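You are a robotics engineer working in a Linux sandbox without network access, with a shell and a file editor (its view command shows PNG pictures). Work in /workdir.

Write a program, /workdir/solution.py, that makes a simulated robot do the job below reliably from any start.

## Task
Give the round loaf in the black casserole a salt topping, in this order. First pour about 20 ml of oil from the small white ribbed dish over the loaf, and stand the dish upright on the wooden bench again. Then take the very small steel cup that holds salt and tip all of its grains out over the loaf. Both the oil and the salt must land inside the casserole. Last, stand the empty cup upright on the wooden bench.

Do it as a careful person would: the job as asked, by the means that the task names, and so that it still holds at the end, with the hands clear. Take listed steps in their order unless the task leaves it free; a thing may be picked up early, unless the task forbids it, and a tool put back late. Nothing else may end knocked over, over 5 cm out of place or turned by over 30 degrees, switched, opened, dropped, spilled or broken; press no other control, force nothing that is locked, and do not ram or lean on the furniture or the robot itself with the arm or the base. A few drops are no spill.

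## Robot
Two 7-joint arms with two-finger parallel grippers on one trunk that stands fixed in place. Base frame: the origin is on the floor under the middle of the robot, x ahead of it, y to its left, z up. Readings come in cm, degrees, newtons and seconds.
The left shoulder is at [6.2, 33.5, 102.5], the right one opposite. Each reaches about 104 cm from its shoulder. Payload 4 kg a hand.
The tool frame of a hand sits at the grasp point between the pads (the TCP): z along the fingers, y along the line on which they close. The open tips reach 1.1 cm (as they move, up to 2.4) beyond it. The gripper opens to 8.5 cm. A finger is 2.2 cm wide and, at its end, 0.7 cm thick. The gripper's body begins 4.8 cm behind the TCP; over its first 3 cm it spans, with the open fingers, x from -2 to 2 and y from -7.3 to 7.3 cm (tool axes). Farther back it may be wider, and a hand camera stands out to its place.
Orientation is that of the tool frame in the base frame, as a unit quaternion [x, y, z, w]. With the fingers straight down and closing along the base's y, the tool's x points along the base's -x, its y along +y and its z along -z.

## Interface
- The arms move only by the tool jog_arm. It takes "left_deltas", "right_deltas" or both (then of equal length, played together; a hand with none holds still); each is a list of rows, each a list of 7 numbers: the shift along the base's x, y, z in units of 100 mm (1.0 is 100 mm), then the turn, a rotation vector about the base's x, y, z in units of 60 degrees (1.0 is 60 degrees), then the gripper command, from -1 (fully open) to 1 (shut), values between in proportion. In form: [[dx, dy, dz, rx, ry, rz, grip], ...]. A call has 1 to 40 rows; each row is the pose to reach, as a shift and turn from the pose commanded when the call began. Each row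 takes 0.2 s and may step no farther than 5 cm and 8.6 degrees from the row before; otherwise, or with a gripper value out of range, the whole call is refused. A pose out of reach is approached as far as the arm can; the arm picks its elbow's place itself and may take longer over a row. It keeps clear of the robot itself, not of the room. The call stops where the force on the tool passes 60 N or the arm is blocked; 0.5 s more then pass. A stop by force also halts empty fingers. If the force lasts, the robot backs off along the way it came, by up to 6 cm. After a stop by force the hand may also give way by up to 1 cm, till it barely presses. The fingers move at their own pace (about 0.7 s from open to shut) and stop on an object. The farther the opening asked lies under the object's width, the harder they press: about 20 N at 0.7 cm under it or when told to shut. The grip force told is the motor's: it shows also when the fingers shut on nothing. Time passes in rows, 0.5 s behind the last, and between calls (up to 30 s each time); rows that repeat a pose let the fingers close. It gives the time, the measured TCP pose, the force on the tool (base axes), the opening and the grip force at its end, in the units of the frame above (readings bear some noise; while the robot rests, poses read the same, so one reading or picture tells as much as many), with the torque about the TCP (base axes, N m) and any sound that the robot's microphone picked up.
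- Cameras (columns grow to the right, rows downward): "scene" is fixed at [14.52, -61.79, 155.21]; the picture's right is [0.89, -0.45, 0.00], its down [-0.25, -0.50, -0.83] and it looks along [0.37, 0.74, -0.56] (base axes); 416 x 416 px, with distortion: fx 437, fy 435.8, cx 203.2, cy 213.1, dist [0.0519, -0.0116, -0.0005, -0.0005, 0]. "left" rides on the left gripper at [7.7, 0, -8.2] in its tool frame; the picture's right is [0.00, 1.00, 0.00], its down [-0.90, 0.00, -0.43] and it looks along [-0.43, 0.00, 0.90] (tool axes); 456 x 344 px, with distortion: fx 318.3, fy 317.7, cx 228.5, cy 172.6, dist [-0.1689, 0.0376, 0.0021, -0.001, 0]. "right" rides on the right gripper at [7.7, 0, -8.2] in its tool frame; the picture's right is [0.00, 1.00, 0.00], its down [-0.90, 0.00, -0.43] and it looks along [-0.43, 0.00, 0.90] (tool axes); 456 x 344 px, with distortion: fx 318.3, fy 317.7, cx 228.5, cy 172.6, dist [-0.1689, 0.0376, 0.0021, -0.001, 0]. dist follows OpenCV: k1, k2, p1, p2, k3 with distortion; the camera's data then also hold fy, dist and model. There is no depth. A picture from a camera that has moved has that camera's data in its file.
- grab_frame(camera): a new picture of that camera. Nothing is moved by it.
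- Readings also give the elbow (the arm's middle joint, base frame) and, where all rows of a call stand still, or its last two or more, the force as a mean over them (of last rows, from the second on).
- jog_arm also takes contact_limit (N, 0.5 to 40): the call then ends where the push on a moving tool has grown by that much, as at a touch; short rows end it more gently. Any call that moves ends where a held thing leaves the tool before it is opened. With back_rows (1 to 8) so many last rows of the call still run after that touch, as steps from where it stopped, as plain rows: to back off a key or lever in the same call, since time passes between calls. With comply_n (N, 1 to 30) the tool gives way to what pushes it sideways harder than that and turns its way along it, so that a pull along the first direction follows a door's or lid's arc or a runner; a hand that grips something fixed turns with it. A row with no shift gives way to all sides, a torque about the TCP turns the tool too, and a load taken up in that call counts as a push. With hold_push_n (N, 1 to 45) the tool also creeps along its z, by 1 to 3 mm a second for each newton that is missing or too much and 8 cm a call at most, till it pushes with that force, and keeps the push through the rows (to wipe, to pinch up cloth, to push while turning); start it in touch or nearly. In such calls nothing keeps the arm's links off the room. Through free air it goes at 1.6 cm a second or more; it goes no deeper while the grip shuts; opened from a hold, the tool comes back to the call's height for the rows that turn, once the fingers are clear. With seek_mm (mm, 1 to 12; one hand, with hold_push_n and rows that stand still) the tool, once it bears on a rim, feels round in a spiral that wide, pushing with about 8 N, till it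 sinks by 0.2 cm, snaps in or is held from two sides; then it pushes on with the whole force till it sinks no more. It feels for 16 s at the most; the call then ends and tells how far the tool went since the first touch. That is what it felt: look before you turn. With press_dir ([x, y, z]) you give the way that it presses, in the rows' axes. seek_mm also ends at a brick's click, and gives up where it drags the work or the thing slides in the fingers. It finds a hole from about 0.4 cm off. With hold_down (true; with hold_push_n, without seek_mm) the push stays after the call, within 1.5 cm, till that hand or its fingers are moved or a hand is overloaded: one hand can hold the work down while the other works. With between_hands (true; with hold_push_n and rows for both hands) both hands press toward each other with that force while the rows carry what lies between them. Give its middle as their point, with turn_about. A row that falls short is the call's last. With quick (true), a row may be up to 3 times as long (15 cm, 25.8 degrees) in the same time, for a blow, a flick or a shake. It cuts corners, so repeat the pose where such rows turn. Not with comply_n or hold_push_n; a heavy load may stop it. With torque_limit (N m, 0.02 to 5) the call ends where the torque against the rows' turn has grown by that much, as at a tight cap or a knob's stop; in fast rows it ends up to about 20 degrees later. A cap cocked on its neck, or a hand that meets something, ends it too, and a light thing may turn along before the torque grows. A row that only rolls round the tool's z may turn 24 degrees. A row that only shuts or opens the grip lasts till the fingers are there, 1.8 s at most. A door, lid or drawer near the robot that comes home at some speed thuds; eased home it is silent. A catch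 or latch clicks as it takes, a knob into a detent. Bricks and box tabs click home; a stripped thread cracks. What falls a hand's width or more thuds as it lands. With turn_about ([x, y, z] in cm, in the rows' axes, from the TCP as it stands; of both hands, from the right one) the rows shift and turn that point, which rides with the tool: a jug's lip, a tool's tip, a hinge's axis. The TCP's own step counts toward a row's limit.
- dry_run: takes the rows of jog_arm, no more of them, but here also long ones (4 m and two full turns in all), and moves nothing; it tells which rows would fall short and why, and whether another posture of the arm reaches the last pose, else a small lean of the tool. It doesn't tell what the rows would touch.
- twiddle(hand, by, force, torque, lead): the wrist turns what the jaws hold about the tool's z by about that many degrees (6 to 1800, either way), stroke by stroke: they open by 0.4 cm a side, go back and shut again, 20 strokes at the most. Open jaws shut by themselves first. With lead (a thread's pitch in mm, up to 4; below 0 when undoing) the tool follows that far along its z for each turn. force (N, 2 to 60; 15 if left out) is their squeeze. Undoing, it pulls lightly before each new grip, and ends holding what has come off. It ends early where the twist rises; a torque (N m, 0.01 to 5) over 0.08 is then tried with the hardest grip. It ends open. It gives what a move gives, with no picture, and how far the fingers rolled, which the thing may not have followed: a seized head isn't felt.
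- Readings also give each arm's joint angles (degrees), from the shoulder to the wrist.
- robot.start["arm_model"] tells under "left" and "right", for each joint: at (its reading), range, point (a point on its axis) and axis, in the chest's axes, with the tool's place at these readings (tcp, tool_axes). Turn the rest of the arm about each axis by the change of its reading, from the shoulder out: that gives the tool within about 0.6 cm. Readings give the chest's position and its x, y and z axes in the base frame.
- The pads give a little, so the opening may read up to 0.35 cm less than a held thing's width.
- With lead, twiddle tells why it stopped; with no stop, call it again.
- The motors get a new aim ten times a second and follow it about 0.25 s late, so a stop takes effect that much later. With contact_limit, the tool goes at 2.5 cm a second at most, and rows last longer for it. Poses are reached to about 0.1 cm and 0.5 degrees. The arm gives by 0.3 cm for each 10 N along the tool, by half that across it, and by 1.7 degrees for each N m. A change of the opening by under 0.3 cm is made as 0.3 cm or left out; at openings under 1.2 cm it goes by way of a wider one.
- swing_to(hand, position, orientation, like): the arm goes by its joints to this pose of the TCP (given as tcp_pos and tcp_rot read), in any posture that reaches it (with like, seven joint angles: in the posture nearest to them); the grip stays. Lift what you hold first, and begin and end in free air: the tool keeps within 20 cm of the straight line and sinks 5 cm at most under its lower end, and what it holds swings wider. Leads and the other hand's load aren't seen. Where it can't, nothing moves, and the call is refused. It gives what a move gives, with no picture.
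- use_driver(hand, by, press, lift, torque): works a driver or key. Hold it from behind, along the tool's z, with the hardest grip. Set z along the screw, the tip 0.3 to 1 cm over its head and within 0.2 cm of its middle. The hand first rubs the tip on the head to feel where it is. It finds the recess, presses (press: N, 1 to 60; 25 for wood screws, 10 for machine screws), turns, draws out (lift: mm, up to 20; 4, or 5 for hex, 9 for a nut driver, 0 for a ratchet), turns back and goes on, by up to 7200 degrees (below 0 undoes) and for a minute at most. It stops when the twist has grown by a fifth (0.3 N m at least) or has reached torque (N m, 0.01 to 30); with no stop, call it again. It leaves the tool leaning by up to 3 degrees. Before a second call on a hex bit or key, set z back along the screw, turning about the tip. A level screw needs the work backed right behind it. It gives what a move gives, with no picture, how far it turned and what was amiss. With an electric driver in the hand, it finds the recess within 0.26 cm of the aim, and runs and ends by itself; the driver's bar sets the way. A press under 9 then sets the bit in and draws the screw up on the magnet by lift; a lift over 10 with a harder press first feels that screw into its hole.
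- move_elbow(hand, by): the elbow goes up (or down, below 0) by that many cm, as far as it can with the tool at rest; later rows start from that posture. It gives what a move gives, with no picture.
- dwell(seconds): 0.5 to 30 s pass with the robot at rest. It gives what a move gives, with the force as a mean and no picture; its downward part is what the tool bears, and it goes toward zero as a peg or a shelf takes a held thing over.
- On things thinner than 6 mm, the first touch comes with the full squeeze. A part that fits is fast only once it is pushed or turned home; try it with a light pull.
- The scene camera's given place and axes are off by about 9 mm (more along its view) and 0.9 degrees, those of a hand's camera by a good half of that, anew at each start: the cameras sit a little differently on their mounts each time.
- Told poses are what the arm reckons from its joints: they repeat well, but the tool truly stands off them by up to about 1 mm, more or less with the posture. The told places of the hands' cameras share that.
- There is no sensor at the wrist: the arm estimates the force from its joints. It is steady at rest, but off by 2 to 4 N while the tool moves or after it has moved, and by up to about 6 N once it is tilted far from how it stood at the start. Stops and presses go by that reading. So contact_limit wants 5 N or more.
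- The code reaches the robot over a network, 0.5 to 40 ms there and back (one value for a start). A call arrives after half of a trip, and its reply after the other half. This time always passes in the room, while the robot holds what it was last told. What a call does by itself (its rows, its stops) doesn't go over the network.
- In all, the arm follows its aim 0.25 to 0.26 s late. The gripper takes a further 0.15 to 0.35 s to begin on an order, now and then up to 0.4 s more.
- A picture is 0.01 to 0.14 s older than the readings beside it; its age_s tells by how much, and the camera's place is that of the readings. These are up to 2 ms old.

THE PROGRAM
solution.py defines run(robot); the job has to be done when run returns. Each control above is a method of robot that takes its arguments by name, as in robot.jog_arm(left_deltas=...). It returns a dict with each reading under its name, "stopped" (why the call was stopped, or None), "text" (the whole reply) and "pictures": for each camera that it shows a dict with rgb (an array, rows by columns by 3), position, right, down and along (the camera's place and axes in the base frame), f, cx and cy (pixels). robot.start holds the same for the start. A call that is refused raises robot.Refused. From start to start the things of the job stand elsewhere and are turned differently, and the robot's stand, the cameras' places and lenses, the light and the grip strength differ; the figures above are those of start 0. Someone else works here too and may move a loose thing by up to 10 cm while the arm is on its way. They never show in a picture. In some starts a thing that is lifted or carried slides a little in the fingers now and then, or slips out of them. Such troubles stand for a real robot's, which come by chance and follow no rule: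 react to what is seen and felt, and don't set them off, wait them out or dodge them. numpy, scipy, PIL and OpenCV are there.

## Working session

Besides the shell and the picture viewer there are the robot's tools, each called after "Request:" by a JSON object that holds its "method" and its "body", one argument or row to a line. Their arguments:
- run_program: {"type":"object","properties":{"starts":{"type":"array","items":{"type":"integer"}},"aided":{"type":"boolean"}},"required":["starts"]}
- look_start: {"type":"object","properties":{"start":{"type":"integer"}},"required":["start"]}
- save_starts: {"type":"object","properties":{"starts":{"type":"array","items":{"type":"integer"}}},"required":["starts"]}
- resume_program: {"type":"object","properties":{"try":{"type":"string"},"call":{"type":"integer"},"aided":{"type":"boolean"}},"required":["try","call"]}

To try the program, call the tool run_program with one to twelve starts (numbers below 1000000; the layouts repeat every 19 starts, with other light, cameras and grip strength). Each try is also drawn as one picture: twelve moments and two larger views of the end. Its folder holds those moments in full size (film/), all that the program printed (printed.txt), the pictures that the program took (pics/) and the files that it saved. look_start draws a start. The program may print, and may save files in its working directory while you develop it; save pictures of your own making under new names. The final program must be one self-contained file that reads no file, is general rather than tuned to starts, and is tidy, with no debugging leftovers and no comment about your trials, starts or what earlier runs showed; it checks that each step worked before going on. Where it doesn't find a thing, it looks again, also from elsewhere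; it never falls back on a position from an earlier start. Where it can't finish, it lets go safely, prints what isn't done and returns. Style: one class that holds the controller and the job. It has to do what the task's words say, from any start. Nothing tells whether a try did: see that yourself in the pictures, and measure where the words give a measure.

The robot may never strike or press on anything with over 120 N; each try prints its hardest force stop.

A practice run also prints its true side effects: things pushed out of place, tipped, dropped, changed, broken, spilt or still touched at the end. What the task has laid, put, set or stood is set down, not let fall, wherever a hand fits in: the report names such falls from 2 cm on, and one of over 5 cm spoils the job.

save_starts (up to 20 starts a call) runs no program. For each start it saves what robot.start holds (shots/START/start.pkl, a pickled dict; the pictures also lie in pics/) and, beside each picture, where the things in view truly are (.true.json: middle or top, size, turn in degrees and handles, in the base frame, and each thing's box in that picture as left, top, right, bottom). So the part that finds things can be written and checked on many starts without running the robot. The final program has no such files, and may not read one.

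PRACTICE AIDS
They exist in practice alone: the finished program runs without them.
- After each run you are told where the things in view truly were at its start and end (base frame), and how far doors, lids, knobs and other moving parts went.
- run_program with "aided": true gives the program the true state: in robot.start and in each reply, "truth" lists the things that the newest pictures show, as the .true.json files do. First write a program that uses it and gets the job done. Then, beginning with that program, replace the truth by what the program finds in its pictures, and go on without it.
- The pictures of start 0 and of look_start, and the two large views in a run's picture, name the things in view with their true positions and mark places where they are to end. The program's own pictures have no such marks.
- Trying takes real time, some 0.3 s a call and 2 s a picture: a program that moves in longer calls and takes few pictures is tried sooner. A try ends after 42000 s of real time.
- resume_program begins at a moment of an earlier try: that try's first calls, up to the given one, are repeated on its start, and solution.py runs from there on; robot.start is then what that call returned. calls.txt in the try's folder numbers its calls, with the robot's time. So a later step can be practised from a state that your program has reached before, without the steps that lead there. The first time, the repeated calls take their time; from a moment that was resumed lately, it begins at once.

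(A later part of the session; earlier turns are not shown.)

```bash
cd /workdir && cat dev/job.py
```

```text
# ---------------------------------------------------------------- the job

OIL_ML = 20.0
DISH_SAG = 2.3                  # degrees by which the soft pads let the pinched dish droop
SIDES = {"left": 1, "right": -1}
CAMERA, WRIST = np.array([7.7, 0, -8.2]), np.array([0, 0, -31.0])
SIGHT = np.array([-0.43, 0, 0.9])
TALLEST, TRAVEL = 21.0, 26.0    # over the bench: the things that stand on it, the TCP on its way
TOUCH = 8.0                     # newtons that end a move near the bench
SLIDE = 0.7                     # cm that a thing may slide in the fingers before it is taken anew

# Both vessels are pinched by their wall. pinch: cm from the vessel's axis to the pads; flare: degrees by
# which the wall leans out; lean: degrees by which the fingers slant along it; pace: share of full speed.
DISH = SimpleNamespace(name="the oil dish", find=find_dish, rim=DISH_RIM, bead=DISH_BEAD, height=DISH_HEIGHT,
                       pinch=4.15, flare=0, lean=25, opening=3.4, pace=0.5)
CUP = SimpleNamespace(name="the salt cup", find=find_cup, rim=CUP_RIM, bead=0.0, height=CUP_HEIGHT,
                      pinch=2.35, flare=17, lean=28, opening=2.4, pace=0.8)


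class SaltTopping:
    """Pours oil, then salt, over the loaf. A RuntimeError means that the job can't go on."""

    def __init__(self, robot):
        self.robot, self.now = robot, robot.start
        self.jaws = dict.fromkeys(SIDES, -1.0)
        self.mount, self.wood = {}, {}
        self.pot = self.handles = self.bench = self.room = None
        self.bare_bench = np.zeros(PLAN.shape[:2], bool)
        self.grip = None
        self.undone = ["pour the oil", "stand the dish on the bench", "tip out the salt",
                       "stand the cup on the bench"]

    def run(self):
        try:
            dish, cup = self.take_stock()
            self.do_oil(dish)
            self.do_salt(cup)
        except (RuntimeError, self.robot.Refused) as trouble:
            print(f"Stopping: {trouble}")
            self.let_go_safely()
        print("Not done: " + "; ".join(self.undone) if self.undone else "Done.")

    def tick_off(self, step):
        if step in self.undone:
            self.undone.remove(step)

    # ------------------------------------------------------------ moving

    def pose(self, hand):
        return np.array(self.now[hand + "_tcp_pos"]), Rotation.from_quat(self.now[hand + "_tcp_rot"]).as_matrix()

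    def opening(self, hand):
        return self.now[hand + "_grip_width"]

    def rows(self, hand, poses):
        place, axes = self.pose(hand)
        rows, last = [], np.zeros(3)
        for position, orientation in poses:
            spin = Rotation.from_matrix(orientation @ axes.T).as_rotvec(degrees=True)
            last = min(spin, spin - 360 * unit(spin + 1e-9), key=lambda s: np.linalg.norm(s - last))
            rows.append([float(v) for v in (*(position - place) / 10, *last / 60, self.jaws[hand])])
        return {hand + "_deltas": rows}

    def is_at(self, hand, pose):
        place, axes = self.pose(hand)
        off = Rotation.from_matrix(axes @ pose[1].T).magnitude()
        return np.linalg.norm(place - pose[0]) < 0.6 and np.degrees(off) < 2.5

    def play(self, hand, poses, **options):
        """Run through poses that lie a row apart; whether the hand got to the last."""
        for first in range(0, len(poses), 40):
            part = poses[first:first + 40]
            self.now = self.robot.jog_arm(**self.rows(hand, part), **options)
            if self.now["stopped"] or not self.is_at(hand, part[-1]):
                return False
        return True

    def move(self, hand, *goals, step=4.0, swing=7.5, **options):
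        """Go straight to one goal after the other; whether the hand got to the last."""
        for goal in goals:
            for _ in range(2):
                arrived = self.play(hand, glide(self.pose(hand), goal, step, swing) + [goal], **options)
                if arrived or self.now["stopped"]:
                    break
            if not arrived:
                return False
        return True

    def must_move(self, hand, *goals, **options):
        if not self.move(hand, *goals, **options):
            raise RuntimeError(f"the {hand} hand didn't get where it was sent ({self.now['stopped']})")

    def reachable(self, hand, poses):
        shoulder = np.array([6.2, 33.5 * SIDES[hand], 102.5])
        if not all(24.5 < np.linalg.norm(place + axes @ WRIST - shoulder) < 73 for place, axes in poses):
            return False
        return not any("fall short" in key for key in self.robot.dry_run(**self.rows(hand, poses)))

    def set_jaws(self, hand, opening):
        self.jaws[hand] = float(np.clip((4.3 - opening) / 4.24, -1, 1))
        self.play(hand, [self.pose(hand)] * 3)

    def overhead(self, pose):
        """The pose lifted or lowered to the height at which the hands travel."""
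        return shifted(pose, (self.bench + TRAVEL - pose[0][2]) * UP)

    def park(self, hand):
        place, axes = self.pose(hand)
        facing_forward = axes[0, 0] > -0.5
        rest = np.array([33.0, 42.0 * SIDES[hand], 123.0]), tool_axes(0, 20) if facing_forward else axes
        self.must_move(hand, (np.r_[place[:2], max(place[2], 115)], axes), rest)

    # ------------------------------------------------------------ looking

    def view_of(self, hand, picture):
        view = make_view(picture, self.mount[hand])
        view.hidden = finger_mask(view, *self.pose(hand), self.opening(hand))
        sort_colours(view, self.wood[hand])
        return view

    def look(self, hand):
        return self.view_of(hand, self.robot.grab_frame(camera=hand)["pictures"][hand])

    def look_down(self, hand, place, height=36.5):
        """A picture from straight above a place."""
        here, axes = self.pose(hand)
        if axes[0, 0] < -0.5:
            self.must_move(hand, (np.r_[36, 28 * SIDES[hand], here[2]], tool_axes(180 + 90 * SIDES[hand])))
        self.must_move(hand, pose_with(CAMERA, np.r_[place[:2], self.bench + height], tool_axes(0, 25)))
        return self.look(hand)

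    def note_bare_bench(self, view):
        self.bare_bench |= plan_view(view, self.bench, view.wood)[1] > 0.6

    def take_stock(self):
        """Calibrate the hand cameras, find the casserole, and give first guesses for dish and cup."""
        views = []
        for hand in SIDES:
            picture = self.robot.start["pictures"][hand]
            mount = fit_mount(picture, *self.pose(hand), self.opening(hand))
            self.mount[hand] = np.zeros(6) if mount is None else mount
            self.wood[hand] = wood_tint(picture["rgb"])
            views.append(self.view_of(hand, picture))
        for shift in ([0, 0, 5], [0, 12, 0], [0, -24, 0], None):
            self.pot = find_pot(views, np.arange(88, 109, 2.0))
            if self.pot is not None:
                break
            if shift is None:
                raise RuntimeError("the casserole isn't to be seen")
            for hand in SIDES if shift[1] > 0 else reversed(SIDES):
                self.move(hand, shifted(self.pose(hand), shift))
            views = [self.look(hand) for hand in SIDES]
        self.handles, self.bench = find_handles(views, self.pot), self.pot[2] - POT_HEIGHT
        for view in views:
            self.note_bare_bench(view)
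        return [next((thing.top for thing in (find(view, self.bench) for view in order) if thing),
                     self.pot + [-4, aside, 0])
                for find, order, aside in ((find_dish, views[::-1], -32), (find_cup, views, 22))]

    def search(self, kind, guess):
        """Look for a thing from above, first at the guess; give the hand on its side, and the thing."""
        side = 1 if guess[1] > self.pot[1] else -1
        places = [guess] + [self.pot + [ahead, way * aside, 0] for way in (side, -side)
                            for ahead, aside in ((-6, 22), (2, 32), (-10, 36), (-2, 48), (-14, 6))]
        for place in places:
            for _ in range(3):
                hand, idle = ("left", "right") if place[1] > self.pot[1] else ("right", "left")
                if abs(self.pose(idle)[0][1]) < 40:
                    self.park(idle)
                view = self.look_down(hand, np.minimum(place, [self.pot[0] + 5, 80, 0]))
                self.note_bare_bench(view)
                thing = kind.find(view, self.bench)
                if thing is None:
                    break
                if np.linalg.norm((thing.top - place)[:2]) < 5:
                    return hand, thing
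                place = thing.top
        raise RuntimeError(f"{kind.name} isn't to be seen standing on the bench")

    def check_pot(self):
        """With the held thing over the casserole, see where that stands now."""
        grip = self.grip
        hover = self.pose(grip.hand)
        for shift in ([0, 0, 0], [-3, 0, 7], [-3, 9, 7], [-3, -9, 7]):
            if any(shift):
                self.move(grip.hand, shifted(hover, shift), step=2.0)
            view = self.look(grip.hand)
            hide_drum(view, *self.held(), grip.kind.rim + grip.kind.bead, grip.kind.height)
            pot = find_pot([view], [self.pot[2]])
            if pot is not None and abs(pot[2] - self.pot[2]) < 1.5:
                self.pot[:2] = pot[:2]
                return
        raise RuntimeError("the casserole isn't to be seen any more")

    # ------------------------------------------------------------ room for the hand

    def map_room(self, own_place, own_radius):
        """Note, for each cell of the plan, the distance to the foot of the nearest other thing."""
        bare = ndimage.binary_opening(self.bare_bench, iterations=2)
        columns = np.flatnonzero(bare.any(0))
        edge = np.c_[bare[:, columns].argmax(0), columns].astype(np.float32)
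        dx, dy, x0, y0 = cv2.fitLine(edge, cv2.DIST_L1, 0, 0.01, 0.01).ravel()
        x, y = np.indices(bare.shape)
        free = (self.bare_bench | (x < x0 + 4 + (y - y0) * dx / dy)
                | (np.linalg.norm(PLAN - self.pot[:2], axis=2) < POT_RIM + 2.5)
                | (np.linalg.norm(PLAN - own_place[:2], axis=2) < own_radius + 1.2))
        self.room = CELL * ndimage.distance_transform_edt(~ndimage.binary_opening(~free, iterations=3))

    def clearance(self, way, opening):
        """Least distance of the hand, along a way, from the casserole and from other things, which may flare."""
        outline = hand_points(opening)
        points = np.vstack([place + outline @ axes.T
                            for a, b in zip(way, way[1:]) for place, axes in [a] + glide(a, b, 4, 90)])
        height = points[:, 2] - self.bench
        others = sample(self.room.T, (points[:, :2] - PLAN[0, 0]) / CELL) - np.minimum(0.25 * height, 2.4)
        others = np.where(height > TALLEST, np.maximum(others, height - TALLEST), others)
        off = points - self.pot
        wall = np.linalg.norm(off[:, :2], axis=1) - POT_RIM - 0.1 - 0.08 * np.minimum(off[:, 2], 0)
        handles = np.hypot(np.abs(off @ self.handles) - 12.2,
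                           np.maximum(np.abs(off @ np.cross(UP, self.handles)) - 2, 0)) - 3.4
        beside = np.minimum(wall, np.maximum(handles, -3.5 - off[:, 2]))
        pot = np.where(off[:, 2] > 0, np.hypot(np.maximum(beside, 0), off[:, 2]), beside)
        return min(others.min(), pot.min())

    # ------------------------------------------------------------ taking and standing down

    def pinches(self, hand, kind, thing):
        """Pinches of a vessel's wall, as deep as its contents allow; top and axis are in the tool frame."""
        deep = np.clip(thing.depth - 0.25, 1.5, 2.5)
        for azimuth, side in product(range(-75, 91, 15), (1, -1)):
            ahead, level = heading(-azimuth * SIDES[hand]), tool_axes(-azimuth * SIDES[hand], kind.lean)
            along_wall = turn(ahead, -kind.flare * side)
            axes = along_wall @ level
            lowest_corner = UP @ level @ [-1.1, 0, 2.4]
            top = (1.5 * level[2, 0] * ahead + (lowest_corner + deep) * UP) @ level + kind.pinch * side * level[:, 1] @ axes
            yield SimpleNamespace(
                hand=hand, kind=kind, home=thing.top, axes=axes, top=top, axis=UP @ axes, side=side,
                exit=along_wall @ UP, awkward=abs(azimuth - 15) / 100 + 0.3 * (side * SIDES[hand] < 0))

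    def way_out(self, grip, axes):
        """Poses with these axes from the thing's place on the bench up to the travel height."""
        at = pose_with(grip.top, grip.home, axes)
        clear = shifted(at, 6 * grip.exit)
        return [at, shifted(at, 0.7 * grip.exit), clear, shifted(clear, 6 * UP), self.overhead(clear)]

    def choose_grip(self, hand, kind, thing):
        """Of the pinches that the arm can reach, the one with most room and least awkwardness."""
        self.map_room(thing.top, kind.rim + kind.bead)
        grips = list(self.pinches(hand, kind, thing))
        for grip in grips:
            grip.way = self.way_out(grip, grip.axes)
            grip.room = self.clearance(grip.way, kind.opening)
        for grip in sorted(grips, key=lambda g: g.awkward - min(g.room, 2.5)):
            if grip.room > -2 and self.reachable(hand, grip.way[::-1]):
                return grip
        raise RuntimeError(f"there is no room to take {kind.name}")

    def take(self, kind, guess):
        """Pinch a vessel's wall, following it if it is moved; give it as last seen."""
        for _ in range(6):
            hand, thing = self.search(kind, guess)
            grip = self.grip = self.choose_grip(hand, kind, thing)
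            self.must_move(hand, grip.way[-1])
            self.set_jaws(hand, kind.opening)
            for stops, step in ((slice(3, 1, -1), 2.0), (slice(1, 2), 0.6)):
                arrived = self.move(hand, *grip.way[stops], step=step, contact_limit=TOUCH)
                seen = kind.find(self.look(hand), self.bench)
                guess = (seen or thing).top
                if not arrived or seen is None or np.linalg.norm((seen.top - grip.home)[:2]) > 1.0:
                    break
                grip.home = seen.top
                grip.way = self.way_out(grip, grip.axes)
            else:
                if self.pinch():
                    return seen
            self.back_out()
        raise RuntimeError(f"the fingers can't get hold of {kind.name}")

    def pinch(self):
        """Close up on the wall, slide down it so that nothing is swept between, and shut; whether that holds."""
        grip = self.grip
        for pose, opening in ((grip.way[1], 1.2), (grip.way[0], 0)):
            self.move(grip.hand, pose, step=0.25, contact_limit=TOUCH)
            if not self.is_at(grip.hand, pose):
                break
            self.set_jaws(grip.hand, opening)
        if not self.holding():
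            self.set_jaws(grip.hand, grip.kind.opening)
        return self.holding()

    def back_out(self):
        """Take the empty hand up along the way it came."""
        grip, self.grip = self.grip, None
        height = self.pose(grip.hand)[0][2]
        for pose in grip.way:
            if pose[0][2] > height + 1.5:
                self.move(grip.hand, pose, step=2.0)

    def holding(self):
        return self.jaws[self.grip.hand] == 1 and 0.22 < self.opening(self.grip.hand) < 1.5

    def held(self):
        """The top and the axis of the held thing in the base frame."""
        place, axes = self.pose(self.grip.hand)
        return place + axes @ self.grip.top, axes @ self.grip.axis

    def note_taken(self, top):
        """Note how the pinched thing, still standing with its top at this place, lies in the hand."""
        grip = self.grip
        place, axes = self.pose(grip.hand)
        grip.top, grip.axis = grip.taken = (top - place) @ axes, UP @ axes
        grip.home = top

    def upright(self, swivel=0.0):
        """Tool axes at which the held thing is upright, swivelled from how it was taken."""
        grip = self.grip
        return turn(UP, swivel) @ turn_onto(grip.axes @ grip.axis, UP) @ grip.axes

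    def over_pot(self, axes):
        """The pose with these axes from which the camera sees the casserole past the held thing."""
        return self.overhead(pose_with(CAMERA + 26 * SIGHT - [0, 2 * self.grip.side, 0], self.pot, axes))

    def carry(self, *goals, step=None):
        """Move at the held thing's pace; whether it is still held."""
        pace = self.grip.kind.pace
        arrived = self.move(self.grip.hand, *goals, step=step or 4 * pace, swing=7.5 * pace ** 0.5)
        if self.holding() and not arrived:
            raise RuntimeError(f"the hand was held up on its way ({self.now['stopped']})")
        return self.holding()

    def way_down(self):
        """The way to the bench with the held thing upright, or as it was taken if the hand has no room for that."""
        grip = self.grip
        way = self.way_out(grip, self.upright())
        if self.clearance(way, grip.kind.opening) > min(grip.room - 0.5, 1) and self.reachable(grip.hand, way[::-1]):
            return way
        return self.way_out(grip, grip.axes)

    def stand_down(self):
        """Lower the held thing to its place on the bench and let go; whether it got there."""
        grip, way = self.grip, self.way_down()
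        hand, here = grip.hand, self.pose(grip.hand)
        if self.holding() and here[0][2] > way[2][0][2] + 2:
            self.carry(self.overhead(here), *way[:1:-1])
        if self.holding() and self.move(hand, shifted(way[0], 2 * grip.exit), step=0.5, contact_limit=TOUCH):
            if grip.kind is CUP and self.find_cup_seat():
                way = self.way_down()
            self.move(hand, way[0], step=0.25, swing=3, contact_limit=TOUCH)
        stands = self.holding()
        self.set_jaws(hand, grip.kind.opening)
        return stands

    def let_go_safely(self):
        try:
            if self.grip is not None:
                if self.holding():
                    self.stand_down()
                self.back_out()
        except (RuntimeError, self.robot.Refused) as trouble:
            print(f"The hand couldn't be cleared: {trouble}")

    # ------------------------------------------------------------ the oil

    def calm_look(self):
        """A picture from the hand at the dish, once the oil has come to rest."""
        self.now = self.robot.dwell(seconds=1.5)
        return self.look(self.grip.hand)

    def measure_dish(self):
        """The standing dish from close by, or None; its height counts as known, so that readings compare."""
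        dish = fit_standing_dish(self.calm_look(), self.grip.home, 0.001)
        DEBUG.append(('measure', dish.rim_support, dish.oil_support, dish.volume))
        return dish if dish.rim_support > 0.5 and dish.oil_support > 0.4 else None

    def dish_seated(self, seat):
        """Top and axis (tool frame) of a dish that has sagged, swung (degrees) and slid (cm) in the pinch."""
        (sag, swing, slide), (top, up), out = seat, self.grip.taken, np.array([0, self.grip.side, 0])
        lean, arm = small_turn(sag * np.cross(up, out) + swing * out), DISH_RIM * out + DISH_BEAD * up
        return top + lean @ arm - arm - slide * up, lean @ up

    def fit_held_dish(self, view, seat, depth, doubt):
        place, axes = self.pose(self.grip.hand)

        def state(x):
            top, axis = self.dish_seated(seat + x[:3])
            return place + axes @ top + [x[4], x[5], 0], axes @ axis, depth + x[3]

        return fit_dish(view, state, doubt + [0.04, 0.04], (5, 3, 2.5))

    def find_dish_seat(self, volume):
        """See how the dish, with this much oil in it, sits in the fingers; gives the view, or None."""
        grip = self.grip
        view, (place, axes), depth = self.calm_look(), self.pose(grip.hand), level_for(volume, 0)
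        seats = np.array(list(product([DISH_SAG], range(-24, 25, 2), np.arange(-0.1, 2.2, 0.1))))
        tops, ups = np.array([self.dish_seated(seat) for seat in seats]).transpose(1, 0, 2) @ axes.T
        blue = view.rgb[..., 2].astype(np.float32)
        score = (circle_scores(view, -blue, place + tops - DISH_BEAD * ups, ups, DISH_RIM + DISH_BEAD)
                 + circle_scores(view, blue, place + tops - depth * ups, 0 * ups + UP, wall_radius(-depth))
                 - np.abs(seats - grip.seat) @ [0, 0.3, 3])
        seat = seats[score.argmax()]
        dish = self.fit_held_dish(view, seat, depth, [0.5, 3, 0.2, 0.005])
        DEBUG.append(('held dish', dish.rim_support, dish.oil_support, seat, seat + dish.x[:3], dish.x[3:]))
        if dish.rim_support < 0.5 or dish.oil_support < 0.3:
            return None
        grip.seat = seat + dish.x[:3]
        grip.top, grip.axis = self.dish_seated(grip.seat)
        return view

    def gauge(self, view):
        """Millilitres in the held dish, or None if it has shifted in the fingers."""
        dish = self.fit_held_dish(view, self.grip.seat, oil_depth(view, *self.held()), [0.2, 1.5, 0.08, 0.5])
        DEBUG.append(('gauge', dish.rim_support, dish.oil_support, dish.x, dish.volume))
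        steady = dish.rim_support > 0.5 and dish.oil_support > 0.4 and all(np.abs(dish.x[1:3]) < [2, 0.15])
        return dish.volume if steady else None

    def dish_tilted(self, swivel, tilt):
        """The pose that holds the dish's lip, opposite the fingers, over the loaf at a tilt."""
        grip, axes = self.grip, self.upright(swivel)
        lip = unit(np.cross(grip.axis, np.cross([0, grip.side, 0], grip.axis)))
        out = axes @ lip
        return pose_with(grip.top + DISH_RIM * lip, self.pot - out + 5.5 * UP, turn(np.cross(UP, out), tilt) @ axes)

    def plan_oil(self, steepest):
        """The swivel about the upright with which the arm can pour."""
        grip = self.grip
        facing = azimuth_of(grip.axes[:, 2])
        for azimuth in (20, 40, 0, 60, -20, 80, -40):
            swivel = -azimuth * SIDES[grip.hand] - facing
            poses = [self.dish_tilted(swivel, tilt) for tilt in (0, 20, 35, steepest)]
            if self.reachable(grip.hand, [self.over_pot(poses[0][1])] + poses):
                return swivel
        raise RuntimeError("the arm can't reach over the loaf to pour the oil")

    def tip_dish(self, swivel, tilt):
        """Tilt the dish about its lip, let it run and level it again; whether it is still held."""
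        down = np.r_[np.linspace(0, tilt - 10, 8)[1:], np.linspace(tilt - 10, tilt, 6)[1:], [tilt] * 20]
        level = self.dish_tilted(swivel, 0)
        if not (self.is_at(self.grip.hand, level) or self.carry(level)):
            return False
        for tilts in (down, np.r_[np.linspace(tilt, 0, 14)[1:], 0, 0]):
            if not self.play(self.grip.hand, [self.dish_tilted(swivel, t) for t in tilts]):
                return self.carry(level)
        return self.holding()

    def pour_from_dish(self, volume, wanted, fussy):
        """Lift the pinched dish and pour the wanted millilitres, or less if it has to be taken anew.

        Gives how much was seen to have left it, and whether the last pour went unmeasured.
        """
        grip = self.grip
        grip.seat = np.array([DISH_SAG, 0, 0])

        def sits_well():
            view = self.find_dish_seat(volume)
            return None if fussy and grip.seat[2] > SLIDE else view

        steepest = tilt_that_keeps(volume - wanted) + 6
        if not (self.carry(*grip.way[1:3], step=0.8) and sits_well() and self.carry(grip.way[-1])
                and self.carry(self.over_pot(self.upright(self.plan_oil(steepest)))) and sits_well()):
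            return 0.0, False
        self.check_pot()
        swivel = self.plan_oil(steepest)
        level = self.dish_tilted(swivel, 0)
        view = self.carry(self.overhead(level), level) and sits_well()
        full = view and self.gauge(view)
        if not full:
            return 0.0, False
        poured, tilt = 0.0, tilt_that_keeps(full - wanted + 8)
        for _ in range(8):
            left = self.tip_dish(swivel, tilt) and self.gauge(self.calm_look())
            DEBUG.append(('poured', tilt, left and full - left or 0))
            if not left:
                return poured, True
            poured = full - left
            if poured > wanted - 1.5:
                break
            tilt += max(tilt_that_keeps(full - wanted + 2) - tilt_that_keeps(left), 0.4)
        return poured, False

    def do_oil(self, guess):
        poured = 0.0
        for attempt in range(7):
            seen = self.take(DISH, guess)
            grip, before = self.grip, self.measure_dish() or seen
            self.note_taken(before.top)
            gauged, unmeasured = self.pour_from_dish(before.volume, OIL_ML - poured, fussy=attempt < 3)
            after = (self.stand_down() and self.move(grip.hand, grip.way[0], step=0.5, swing=3, contact_limit=TOUCH)
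                     and self.measure_dish())
            self.back_out()
            after = after or self.search(DISH, grip.home)[1]
            poured += max(gauged, before.volume - after.volume) if unmeasured else gauged
            guess = after.top
            if poured > 0.85 * OIL_ML:
                print(f"Poured {poured:.1f} ml of oil; the dish stands on the bench.")
                self.tick_off("pour the oil")
                self.tick_off("stand the dish on the bench")
                return
        raise RuntimeError(f"only {poured:.0f} ml of oil could be poured")

    # ------------------------------------------------------------ the salt

    def find_cup_seat(self):
        """See how the upright cup sits in the fingers; whether it could be made out."""
        grip = self.grip
        place, axes = self.pose(grip.hand)
        top, axis, support = fit_held_cup(self.look(grip.hand), *self.held())
        if support > 0.6:
            grip.top, grip.axis = (top - place) @ axes, axis @ axes
        DEBUG.append(('cup seat', support, np.linalg.norm(grip.top - grip.taken[0]), angle_between(grip.axis, grip.taken[1])))
        return support > 0.6

    def cup_poses(self, azimuth, stages):
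        """Poses that hold the cup over the loaf at each lean and roll, the hand just clear of the rim."""
        grip = self.grip
        outline, poses = hand_points(self.opening(grip.hand)), []
        for lean, roll in stages:
            axes = tool_axes(azimuth, lean, roll - azimuth_of(grip.axis))
            place = self.pot + 1.2 * heading(azimuth) - axes @ grip.top
            place[2] = self.pot[2] + max(5.5 - axes[2] @ grip.top, 1.8 - (outline @ axes[2]).min())
            poses.append((place, axes))
        return poses

    def plan_salt(self):
        """Poses that roll the hand over, then raise the fingers until the cup is all but upside down."""
        grip = self.grip
        slant = angle_between(grip.axis, -UP)
        for steepest, azimuth, roll in product((140, 128), (15, 30, 0, -50), (178, -178)):
            azimuth *= SIDES[grip.hand]
            rolling = self.cup_poses(azimuth, [(slant, r) for r in np.linspace(0, roll, 25)])
            tipping = self.cup_poses(azimuth, [(lean, roll) for lean in np.linspace(slant, steepest - slant, 37)])
            poses = [self.over_pot(rolling[0][1])] + rolling[::6] + tipping[3::3]
            if self.clearance(poses, self.opening(grip.hand)) > 1 and self.reachable(grip.hand, poses):
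                return SimpleNamespace(hover=poses[0], rolling=rolling, tipping=tipping)
        raise RuntimeError("the arm can't turn the cup over above the loaf")

    def turn_cup_over(self, plan, shake):
        """Turn the cup over and back; whether it was tipped far enough for salt to run out."""
        hand, level = self.grip.hand, plan.rolling[0]
        tipped = False
        if self.play(hand, plan.rolling):
            self.play(hand, plan.tipping + plan.tipping[-1:] * 3)
            mouth = self.held()[1]
            tipped = self.holding() and angle_between(mouth, UP) > 105
            if tipped and shake:
                self.play(hand, [shifted(self.pose(hand), stroke * mouth) for stroke in (1, -1, 1, -1, 1, -1, 0)])
            if self.play(hand, [pose for pose in plan.tipping[::-2] if pose[1][2] @ self.grip.axis > mouth[2]]):
                self.play(hand, plan.rolling[::-1])
        if self.holding() and self.carry(level):
            self.find_cup_seat()
        return tipped

    def tip_out_cup(self, fussy, shake):
        """Lift the cup and tip it out over the loaf, unless it has to be taken anew; whether it was tipped."""
        grip = self.grip

        def sits_well():
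            return self.find_cup_seat() and np.linalg.norm(grip.top - grip.taken[0]) < SLIDE or not fussy

        if not (self.carry(*grip.way[1:3], step=0.8) and sits_well() and self.carry(grip.way[-1])
                and self.carry(self.plan_salt().hover) and sits_well()):
            return False
        self.check_pot()
        plan = self.plan_salt()
        return self.carry(self.overhead(plan.rolling[0]), plan.rolling[0]) and self.turn_cup_over(plan, shake)

    def do_salt(self, guess):
        tippings = 0
        for attempt in range(6):
            seen = self.take(CUP, guess)
            grip = self.grip
            self.note_taken((find_cup(self.look(grip.hand), self.bench) or seen).top)
            tippings += self.tip_out_cup(fussy=attempt < 3, shake=tippings > 0)
            self.stand_down()
            self.back_out()
            cup = self.search(CUP, grip.home)[1]
            guess = cup.top
            if tippings and cup.empty:
                print("The salt is tipped out; the empty cup stands on the bench.")
                self.tick_off("tip out the salt")
                self.tick_off("stand the cup on the bench")
                self.park(grip.hand)
                return
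            if tippings == 3:
                break
        raise RuntimeError("the cup couldn't be emptied")


def run(robot):
    SaltTopping(robot).run()
```

```bash
cd /workdir && cat dev/geo.py dev/vis1.py
```

```text
from itertools import product
from types import SimpleNamespace

import cv2
import numpy as np
from scipy import ndimage
from scipy.optimize import brentq, least_squares
from scipy.spatial.transform import Rotation

UP = np.array([0.0, 0.0, 1.0])


# ---------------------------------------------------------------- geometry

def unit(v):
    v = np.asarray(v, float)
    return v / np.linalg.norm(v, axis=-1, keepdims=True)


def turn(axis, degrees):
    """Rotation matrix for a turn about an axis."""
    return Rotation.from_rotvec(unit(axis) * np.radians(degrees)).as_matrix()


def small_turn(vector):
    """Rotation matrix for a rotation vector in degrees."""
    return Rotation.from_rotvec(vector, degrees=True).as_matrix()


def heading(azimuth):
    """Level unit vector(s) for an azimuth in degrees."""
    a = np.radians(azimuth)
    return np.stack([np.cos(a), np.sin(a), np.zeros_like(a)], -1)


def azimuth_of(v):
    return np.degrees(np.arctan2(v[1], v[0]))


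def angle_between(a, b):
    return np.degrees(np.arccos(np.clip(unit(a) @ unit(b), -1, 1)))


def spokes(axis, count):
    """Radial and tangential unit vectors round an axis."""
    first = unit(np.cross([0.1, 1, 0], axis))
    radial = heading(np.arange(count) * 360 / count)[:, :2] @ [first, np.cross(axis, first)]
    return radial, np.cross(axis, radial)


def turn_onto(a, b):
    """The smallest turn that takes direction a to direction b."""
    return turn(np.cross(a, b) + 1e-12, angle_between(a, b))


def tool_axes(azimuth, lean=0.0, roll=0.0):
    """Fingers lean from straight down toward the azimuth; unrolled, the camera is on that side."""
    ahead, c, s = heading(azimuth), np.cos(np.radians(lean)), np.sin(np.radians(lean))
    x, z = ahead * c + UP * s, ahead * s - UP * c
    return np.c_[x, np.cross(z, x), z] @ turn(UP, roll)


def tip_reach(opening):
    """How far the finger tips stand beyond the TCP; they swing on 5.7 cm links."""
    return np.sqrt(5.7 ** 2 - (opening / 2 - 0.6) ** 2) - 3.3


def shifted(pose, by):
    return pose[0] + by, pose[1]


def pose_with(point, place, axes):
    """The pose with these axes that brings a point of the tool frame to a place."""
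    return place - axes @ point, axes


def glide(start, end, step, swing):
    """Poses from start to end, easing in and out, at most step cm and swing degrees apart."""
    shift, spin = end[0] - start[0], Rotation.from_matrix(end[1] @ start[1].T).as_rotvec(degrees=True)
    count = int(1.3 * max(np.linalg.norm(shift) / step, np.linalg.norm(spin) / swing)) + 1
    t = np.arange(1, count + 1) / count
    return [(start[0] + s * shift, small_turn(s * spin) @ start[1]) for s in 0.4 * t + 0.6 * t * t * (3 - 2 * t)]


# ---------------------------------------------------------------- pictures

def make_view(picture, mount=np.zeros(6)):
    """A picture with its camera; mount corrects the camera's place and turn, in its own axes."""
    axes = np.array([picture["right"], picture["down"], picture["along"]], float)
    lens = np.array([[picture["f"], 0, picture["cx"]],
                     [0, picture.get("fy", picture["f"]), picture["cy"]], [0, 0, 1]])
    return SimpleNamespace(
        rgb=np.asarray(picture["rgb"]), lens=lens, dist=np.array(picture.get("dist", [0.0] * 5), float),
        eye=np.array(picture["position"], float) + mount[:3] @ axes, axes=small_turn(mount[3:]) @ axes)


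def project(view, points):
    """Pixels of base-frame points; points well outside the field of view get far-off pixels."""
    c = (np.asarray(points, float) - view.eye) @ view.axes.T
    depth = np.maximum(c[..., 2], 1e-3)
    x, y = c[..., 0] / depth, c[..., 1] / depth
    r = np.minimum(x * x + y * y, 2.0)
    k1, k2, p1, p2, k3 = view.dist
    gain = 1 + r * (k1 + r * (k2 + r * k3))
    u = x * gain + 2 * p1 * np.clip(x * y, -1, 1) + p2 * (r + 2 * np.minimum(x * x, 2))
    v = y * gain + 2 * p2 * np.clip(x * y, -1, 1) + p1 * (r + 2 * np.minimum(y * y, 2))
    return np.stack([u * view.lens[0, 0] + view.lens[0, 2], v * view.lens[1, 1] + view.lens[1, 2]], -1)


def rays(view, pixels):
    stop = (cv2.TERM_CRITERIA_COUNT, 15, 0)
    flat = cv2.undistortPointsIter(np.asarray(pixels, float).reshape(-1, 1, 2), view.lens, view.dist,
                                   None, None, stop).reshape(-1, 2)
    return unit(np.c_[flat, np.ones(len(flat))] @ view.axes)


def on_level(view, pixels, z):
    """Where the pixels' rays meet the level plane at height z."""
    d = rays(view, pixels)
    return view.eye + d * ((z - view.eye[2]) / d[:, 2])[:, None]


def in_picture(view, pixels, border=2):
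    h, w = view.rgb.shape[:2]
    u, v = pixels[..., 0], pixels[..., 1]
    return (u >= border) & (u <= w - 1 - border) & (v >= border) & (v <= h - 1 - border)


def sample(image, pixels):
    return ndimage.map_coordinates(image, [pixels[..., 1], pixels[..., 0]], order=1, mode="nearest",
                                   output=float)


def shown(view, pixels):
    return in_picture(view, pixels) & (sample(view.hidden, pixels) < 0.5)


def snap(image, pixels, normals, reach, past_glints=False):
    """Move each pixel along its normal to the steepest rise of the image; also give that slope."""
    steps = np.arange(-reach - 2, reach + 2.01, 0.5)
    profiles = sample(image, pixels[:, None] + steps[None, :, None] * normals[:, None])
    if past_glints:
        profiles = np.minimum.accumulate(profiles[:, ::-1], axis=1)[:, ::-1]
    slope = 2 * ndimage.gaussian_filter1d(profiles, 1.6, axis=1, order=1)
    rows, best = np.arange(len(pixels)), 4 + slope[:, 4:-4].argmax(1)
    a, b, c = slope[rows, best - 1], slope[rows, best], slope[rows, best + 1]
    peak = (b >= a) & (b >= c)
    shift = steps[best] + np.where(peak, 0.25 * (a - c) / np.minimum(a - 2 * b + c, -1e-6), 0)
    return pixels + shift[:, None] * normals, np.where(peak, b, 0)


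def outline_normals(view, points, tangents, outward):
    """Pixels of points on an outline, and the outline's unit normals there, on the outward side."""
    pixels = project(view, points)
    along = unit(project(view, points + 0.01 * tangents) - pixels + 1e-12)
    normals = along[:, ::-1] * [1, -1]
    side = np.sign(((project(view, points + 0.01 * outward) - pixels) * normals).sum(1) + 1e-12)
    return pixels, normals * side[:, None]


def circle_scores(view, image, centres, axes, radius):
    """For each of these circles, how steadily the image rises outward along it."""
    radial = spokes(np.mean(axes, axis=0), 60)[0]
    radial = unit(radial - (axes @ radial.T)[..., None] * axes[:, None])
    inner, outer = (project(view, centres[:, None] + (radius + gap) * radial) for gap in (-0.08, 0.08))
    rise = np.tanh((sample(image, outer) - sample(image, inner)) / 15)
    return ((rise - 0.15) * shown(view, outer)).sum(1)


def soften(misfit):
    """Misfits in pixels, the large ones shrunk so that stray edges pull little."""
    return misfit / (1 + misfit ** 2) ** 0.25


def fit_ring(views, images, centre, axis, radius, doubt, reaches, lean_doubt=0.001):
    """Fit a circle to edges where the images rise outward; gives its centre, axis and the share that fits."""
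    radial, tangents = spokes(axis, 120)
    x, doubt = np.zeros(6), np.r_[np.ones(3) * doubt, [lean_doubt] * 3]

    def ring(y):
        return centre + y[:3] + radius * radial @ small_turn(y[3:]).T

    for reach in reaches:
        found = []
        for view, image in zip(views, images):
            pixels, normals = outline_normals(view, ring(x), tangents, radial)
            edges, strength = snap(image, pixels, normals, reach)
            shows = shown(view, pixels)
            found.append((view, edges, normals, shows & (strength > 2), shows.sum()))

        def misfit(y):
            return np.concatenate([((project(view, ring(y)) - edges) * normals).sum(1)[good]
                                   for view, edges, normals, good, _ in found])

        x = least_squares(lambda y: np.r_[soften(misfit(y)), 2 * y / doubt], x, x_scale=doubt).x
    support = (np.abs(misfit(x)) < 2).sum() / max(sum(f[4] for f in found), 50)
    return centre + x[:3], small_turn(x[3:]) @ axis, support


# ---------------------------------------------------------------- the hand in its own picture

def pad_edges(opening):
    """Points on the finger pads' edges (tool frame), their directions and their brighter sides."""
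    face, tip = opening / 2 - 0.08, tip_reach(opening)
    lines = [([1.0, face + 0.26, tip], [1.0, face + 0.7, tip], [0, 0, 1], 5),
             ([0.8, face, tip], [-0.55, face, tip], [0, -1, 1], 10),
             ([-0.9, face, tip - 0.6], [-0.9, face, tip - 2.6], [-1, -1, 0], 12),
             ([1.0, face + 0.3, tip - 0.3], [1.0, face + 0.3, tip - 3.1], [0, 1, 0], 12),
             ([1.0, face + 0.4, tip - 3.48], [1.0, face + 0.7, tip - 3.48], [0, 0, 1], 4)]
    rows = [np.r_[point, unit(np.subtract(b, a)), bright] * np.tile([1, side, 1], 3)
            for side in (-1, 1) for a, b, bright, count in lines for point in np.linspace(a, b, count)]
    return np.hsplit(np.array(rows), 3)


def fit_mount(picture, tcp, axes, opening):
    """How the hand's camera sits off its told place, from the open pads; None if they don't show."""
    points, tangents, bright = (part @ axes.T for part in pad_edges(opening))
    points = points + tcp
    view = make_view(picture)
    red = view.rgb[..., 0].astype(np.float32)
    normals = outline_normals(view, points, tangents, bright)[1]
    slopes = [ndimage.gaussian_filter(red, 1.6, order=order) for order in ((0, 1), (1, 0))]
    shifts = np.mgrid[-1.2:1.21:0.08, -1.2:1.21:0.08, -2:2.01:0.2].reshape(3, -1).T
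    pixels = project(view, points - (shifts @ view.axes)[:, None])
    rise = sum(sample(slopes[k], pixels) * normals[:, k] for k in (0, 1))
    mount = np.r_[shifts[np.tanh(rise / 5).sum(1).argmax()], 0, 0, 0]
    for reach in (4, 2.5, 2):
        pixels, normals = outline_normals(make_view(picture, mount), points, tangents, bright)
        edges, strength = snap(red, pixels, normals, reach)

        def misfit(m):
            return ((project(make_view(picture, m), points) - edges) * normals).sum(1)[strength > 2.5]

        mount = least_squares(lambda m: np.r_[misfit(m), m / [0.6, 0.6, 1.0, 0.6, 0.6, 0.6]], mount,
                              loss="soft_l1", f_scale=0.6).x
    return mount if (np.abs(misfit(mount)) < 1).sum() > 0.65 * len(points) else None


def finger_blocks(opening):
    """Corner points (tool frame) of convex blocks that cover the fingers and their links."""
    half, tip = opening / 2, tip_reach(opening)
    sections = [(1.1, [(half, tip), (half + 0.75, tip), (half + 0.75, tip - 4), (half, tip - 4)]),
                (0.8, [(half + 0.5, tip - 0.8), (half + 1.35, tip - 1.3), (half + 1.35, tip - 4.2),
                       (half + 0.5, tip - 4.2)]),
                (1.9, [(half + 0.1, tip - 4.1), (half + 1.2, tip - 4.1), (half + 1.3, tip - 4.8),
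                       (2.0, -6.6), (0.4, -6.6)]),
                (1.35, [(half + 1.0, tip - 4.0), (half + 2.5, tip - 4.1), (half + 3.0, tip - 4.5),
                        (6.8, tip - 9), (6.8, tip - 10), (3, -8)])]
    return [np.array([(x, side * y, z) for x in (-width, width) for y, z in outline])
            for side in (-1, 1) for width, outline in sections]


def finger_mask(view, tcp, axes, opening, margin=5):
    """Pixels that the hand's own fingers may hide."""
    mask = np.zeros(view.rgb.shape[:2], np.uint8)
    for block in finger_blocks(opening):
        share = np.linspace(0, 1, 5)[:, None, None, None]
        points = (share * block[:, None] + (1 - share) * block[None]).reshape(-1, 3)
        pixels = project(view, tcp + points @ axes.T)
        cv2.fillConvexPoly(mask, cv2.convexHull(np.clip(pixels, -2000, 2000).astype(np.int32)), 1)
    return cv2.dilate(mask, np.ones((2 * margin + 1,) * 2, np.uint8)) > 0


def hand_points(opening):
    """Points on the outside of the hand, its camera and the wrist (tool frame)."""
    wrist = [3.9 * heading(np.arange(0, 360, 30)) + z * UP for z in range(-31, -6, 3)]
    boxes = [((6.5, 9.8), (-2, 2), (-8, -11)), ((3.6, 8), (-4.6, 0, 4.6), (-13.4, -16.4)),
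             ((-5.5,), (-2, 2), (-8, -11.7))]
    return np.vstack(finger_blocks(opening) + wrist + [list(product(*box)) for box in boxes])
```

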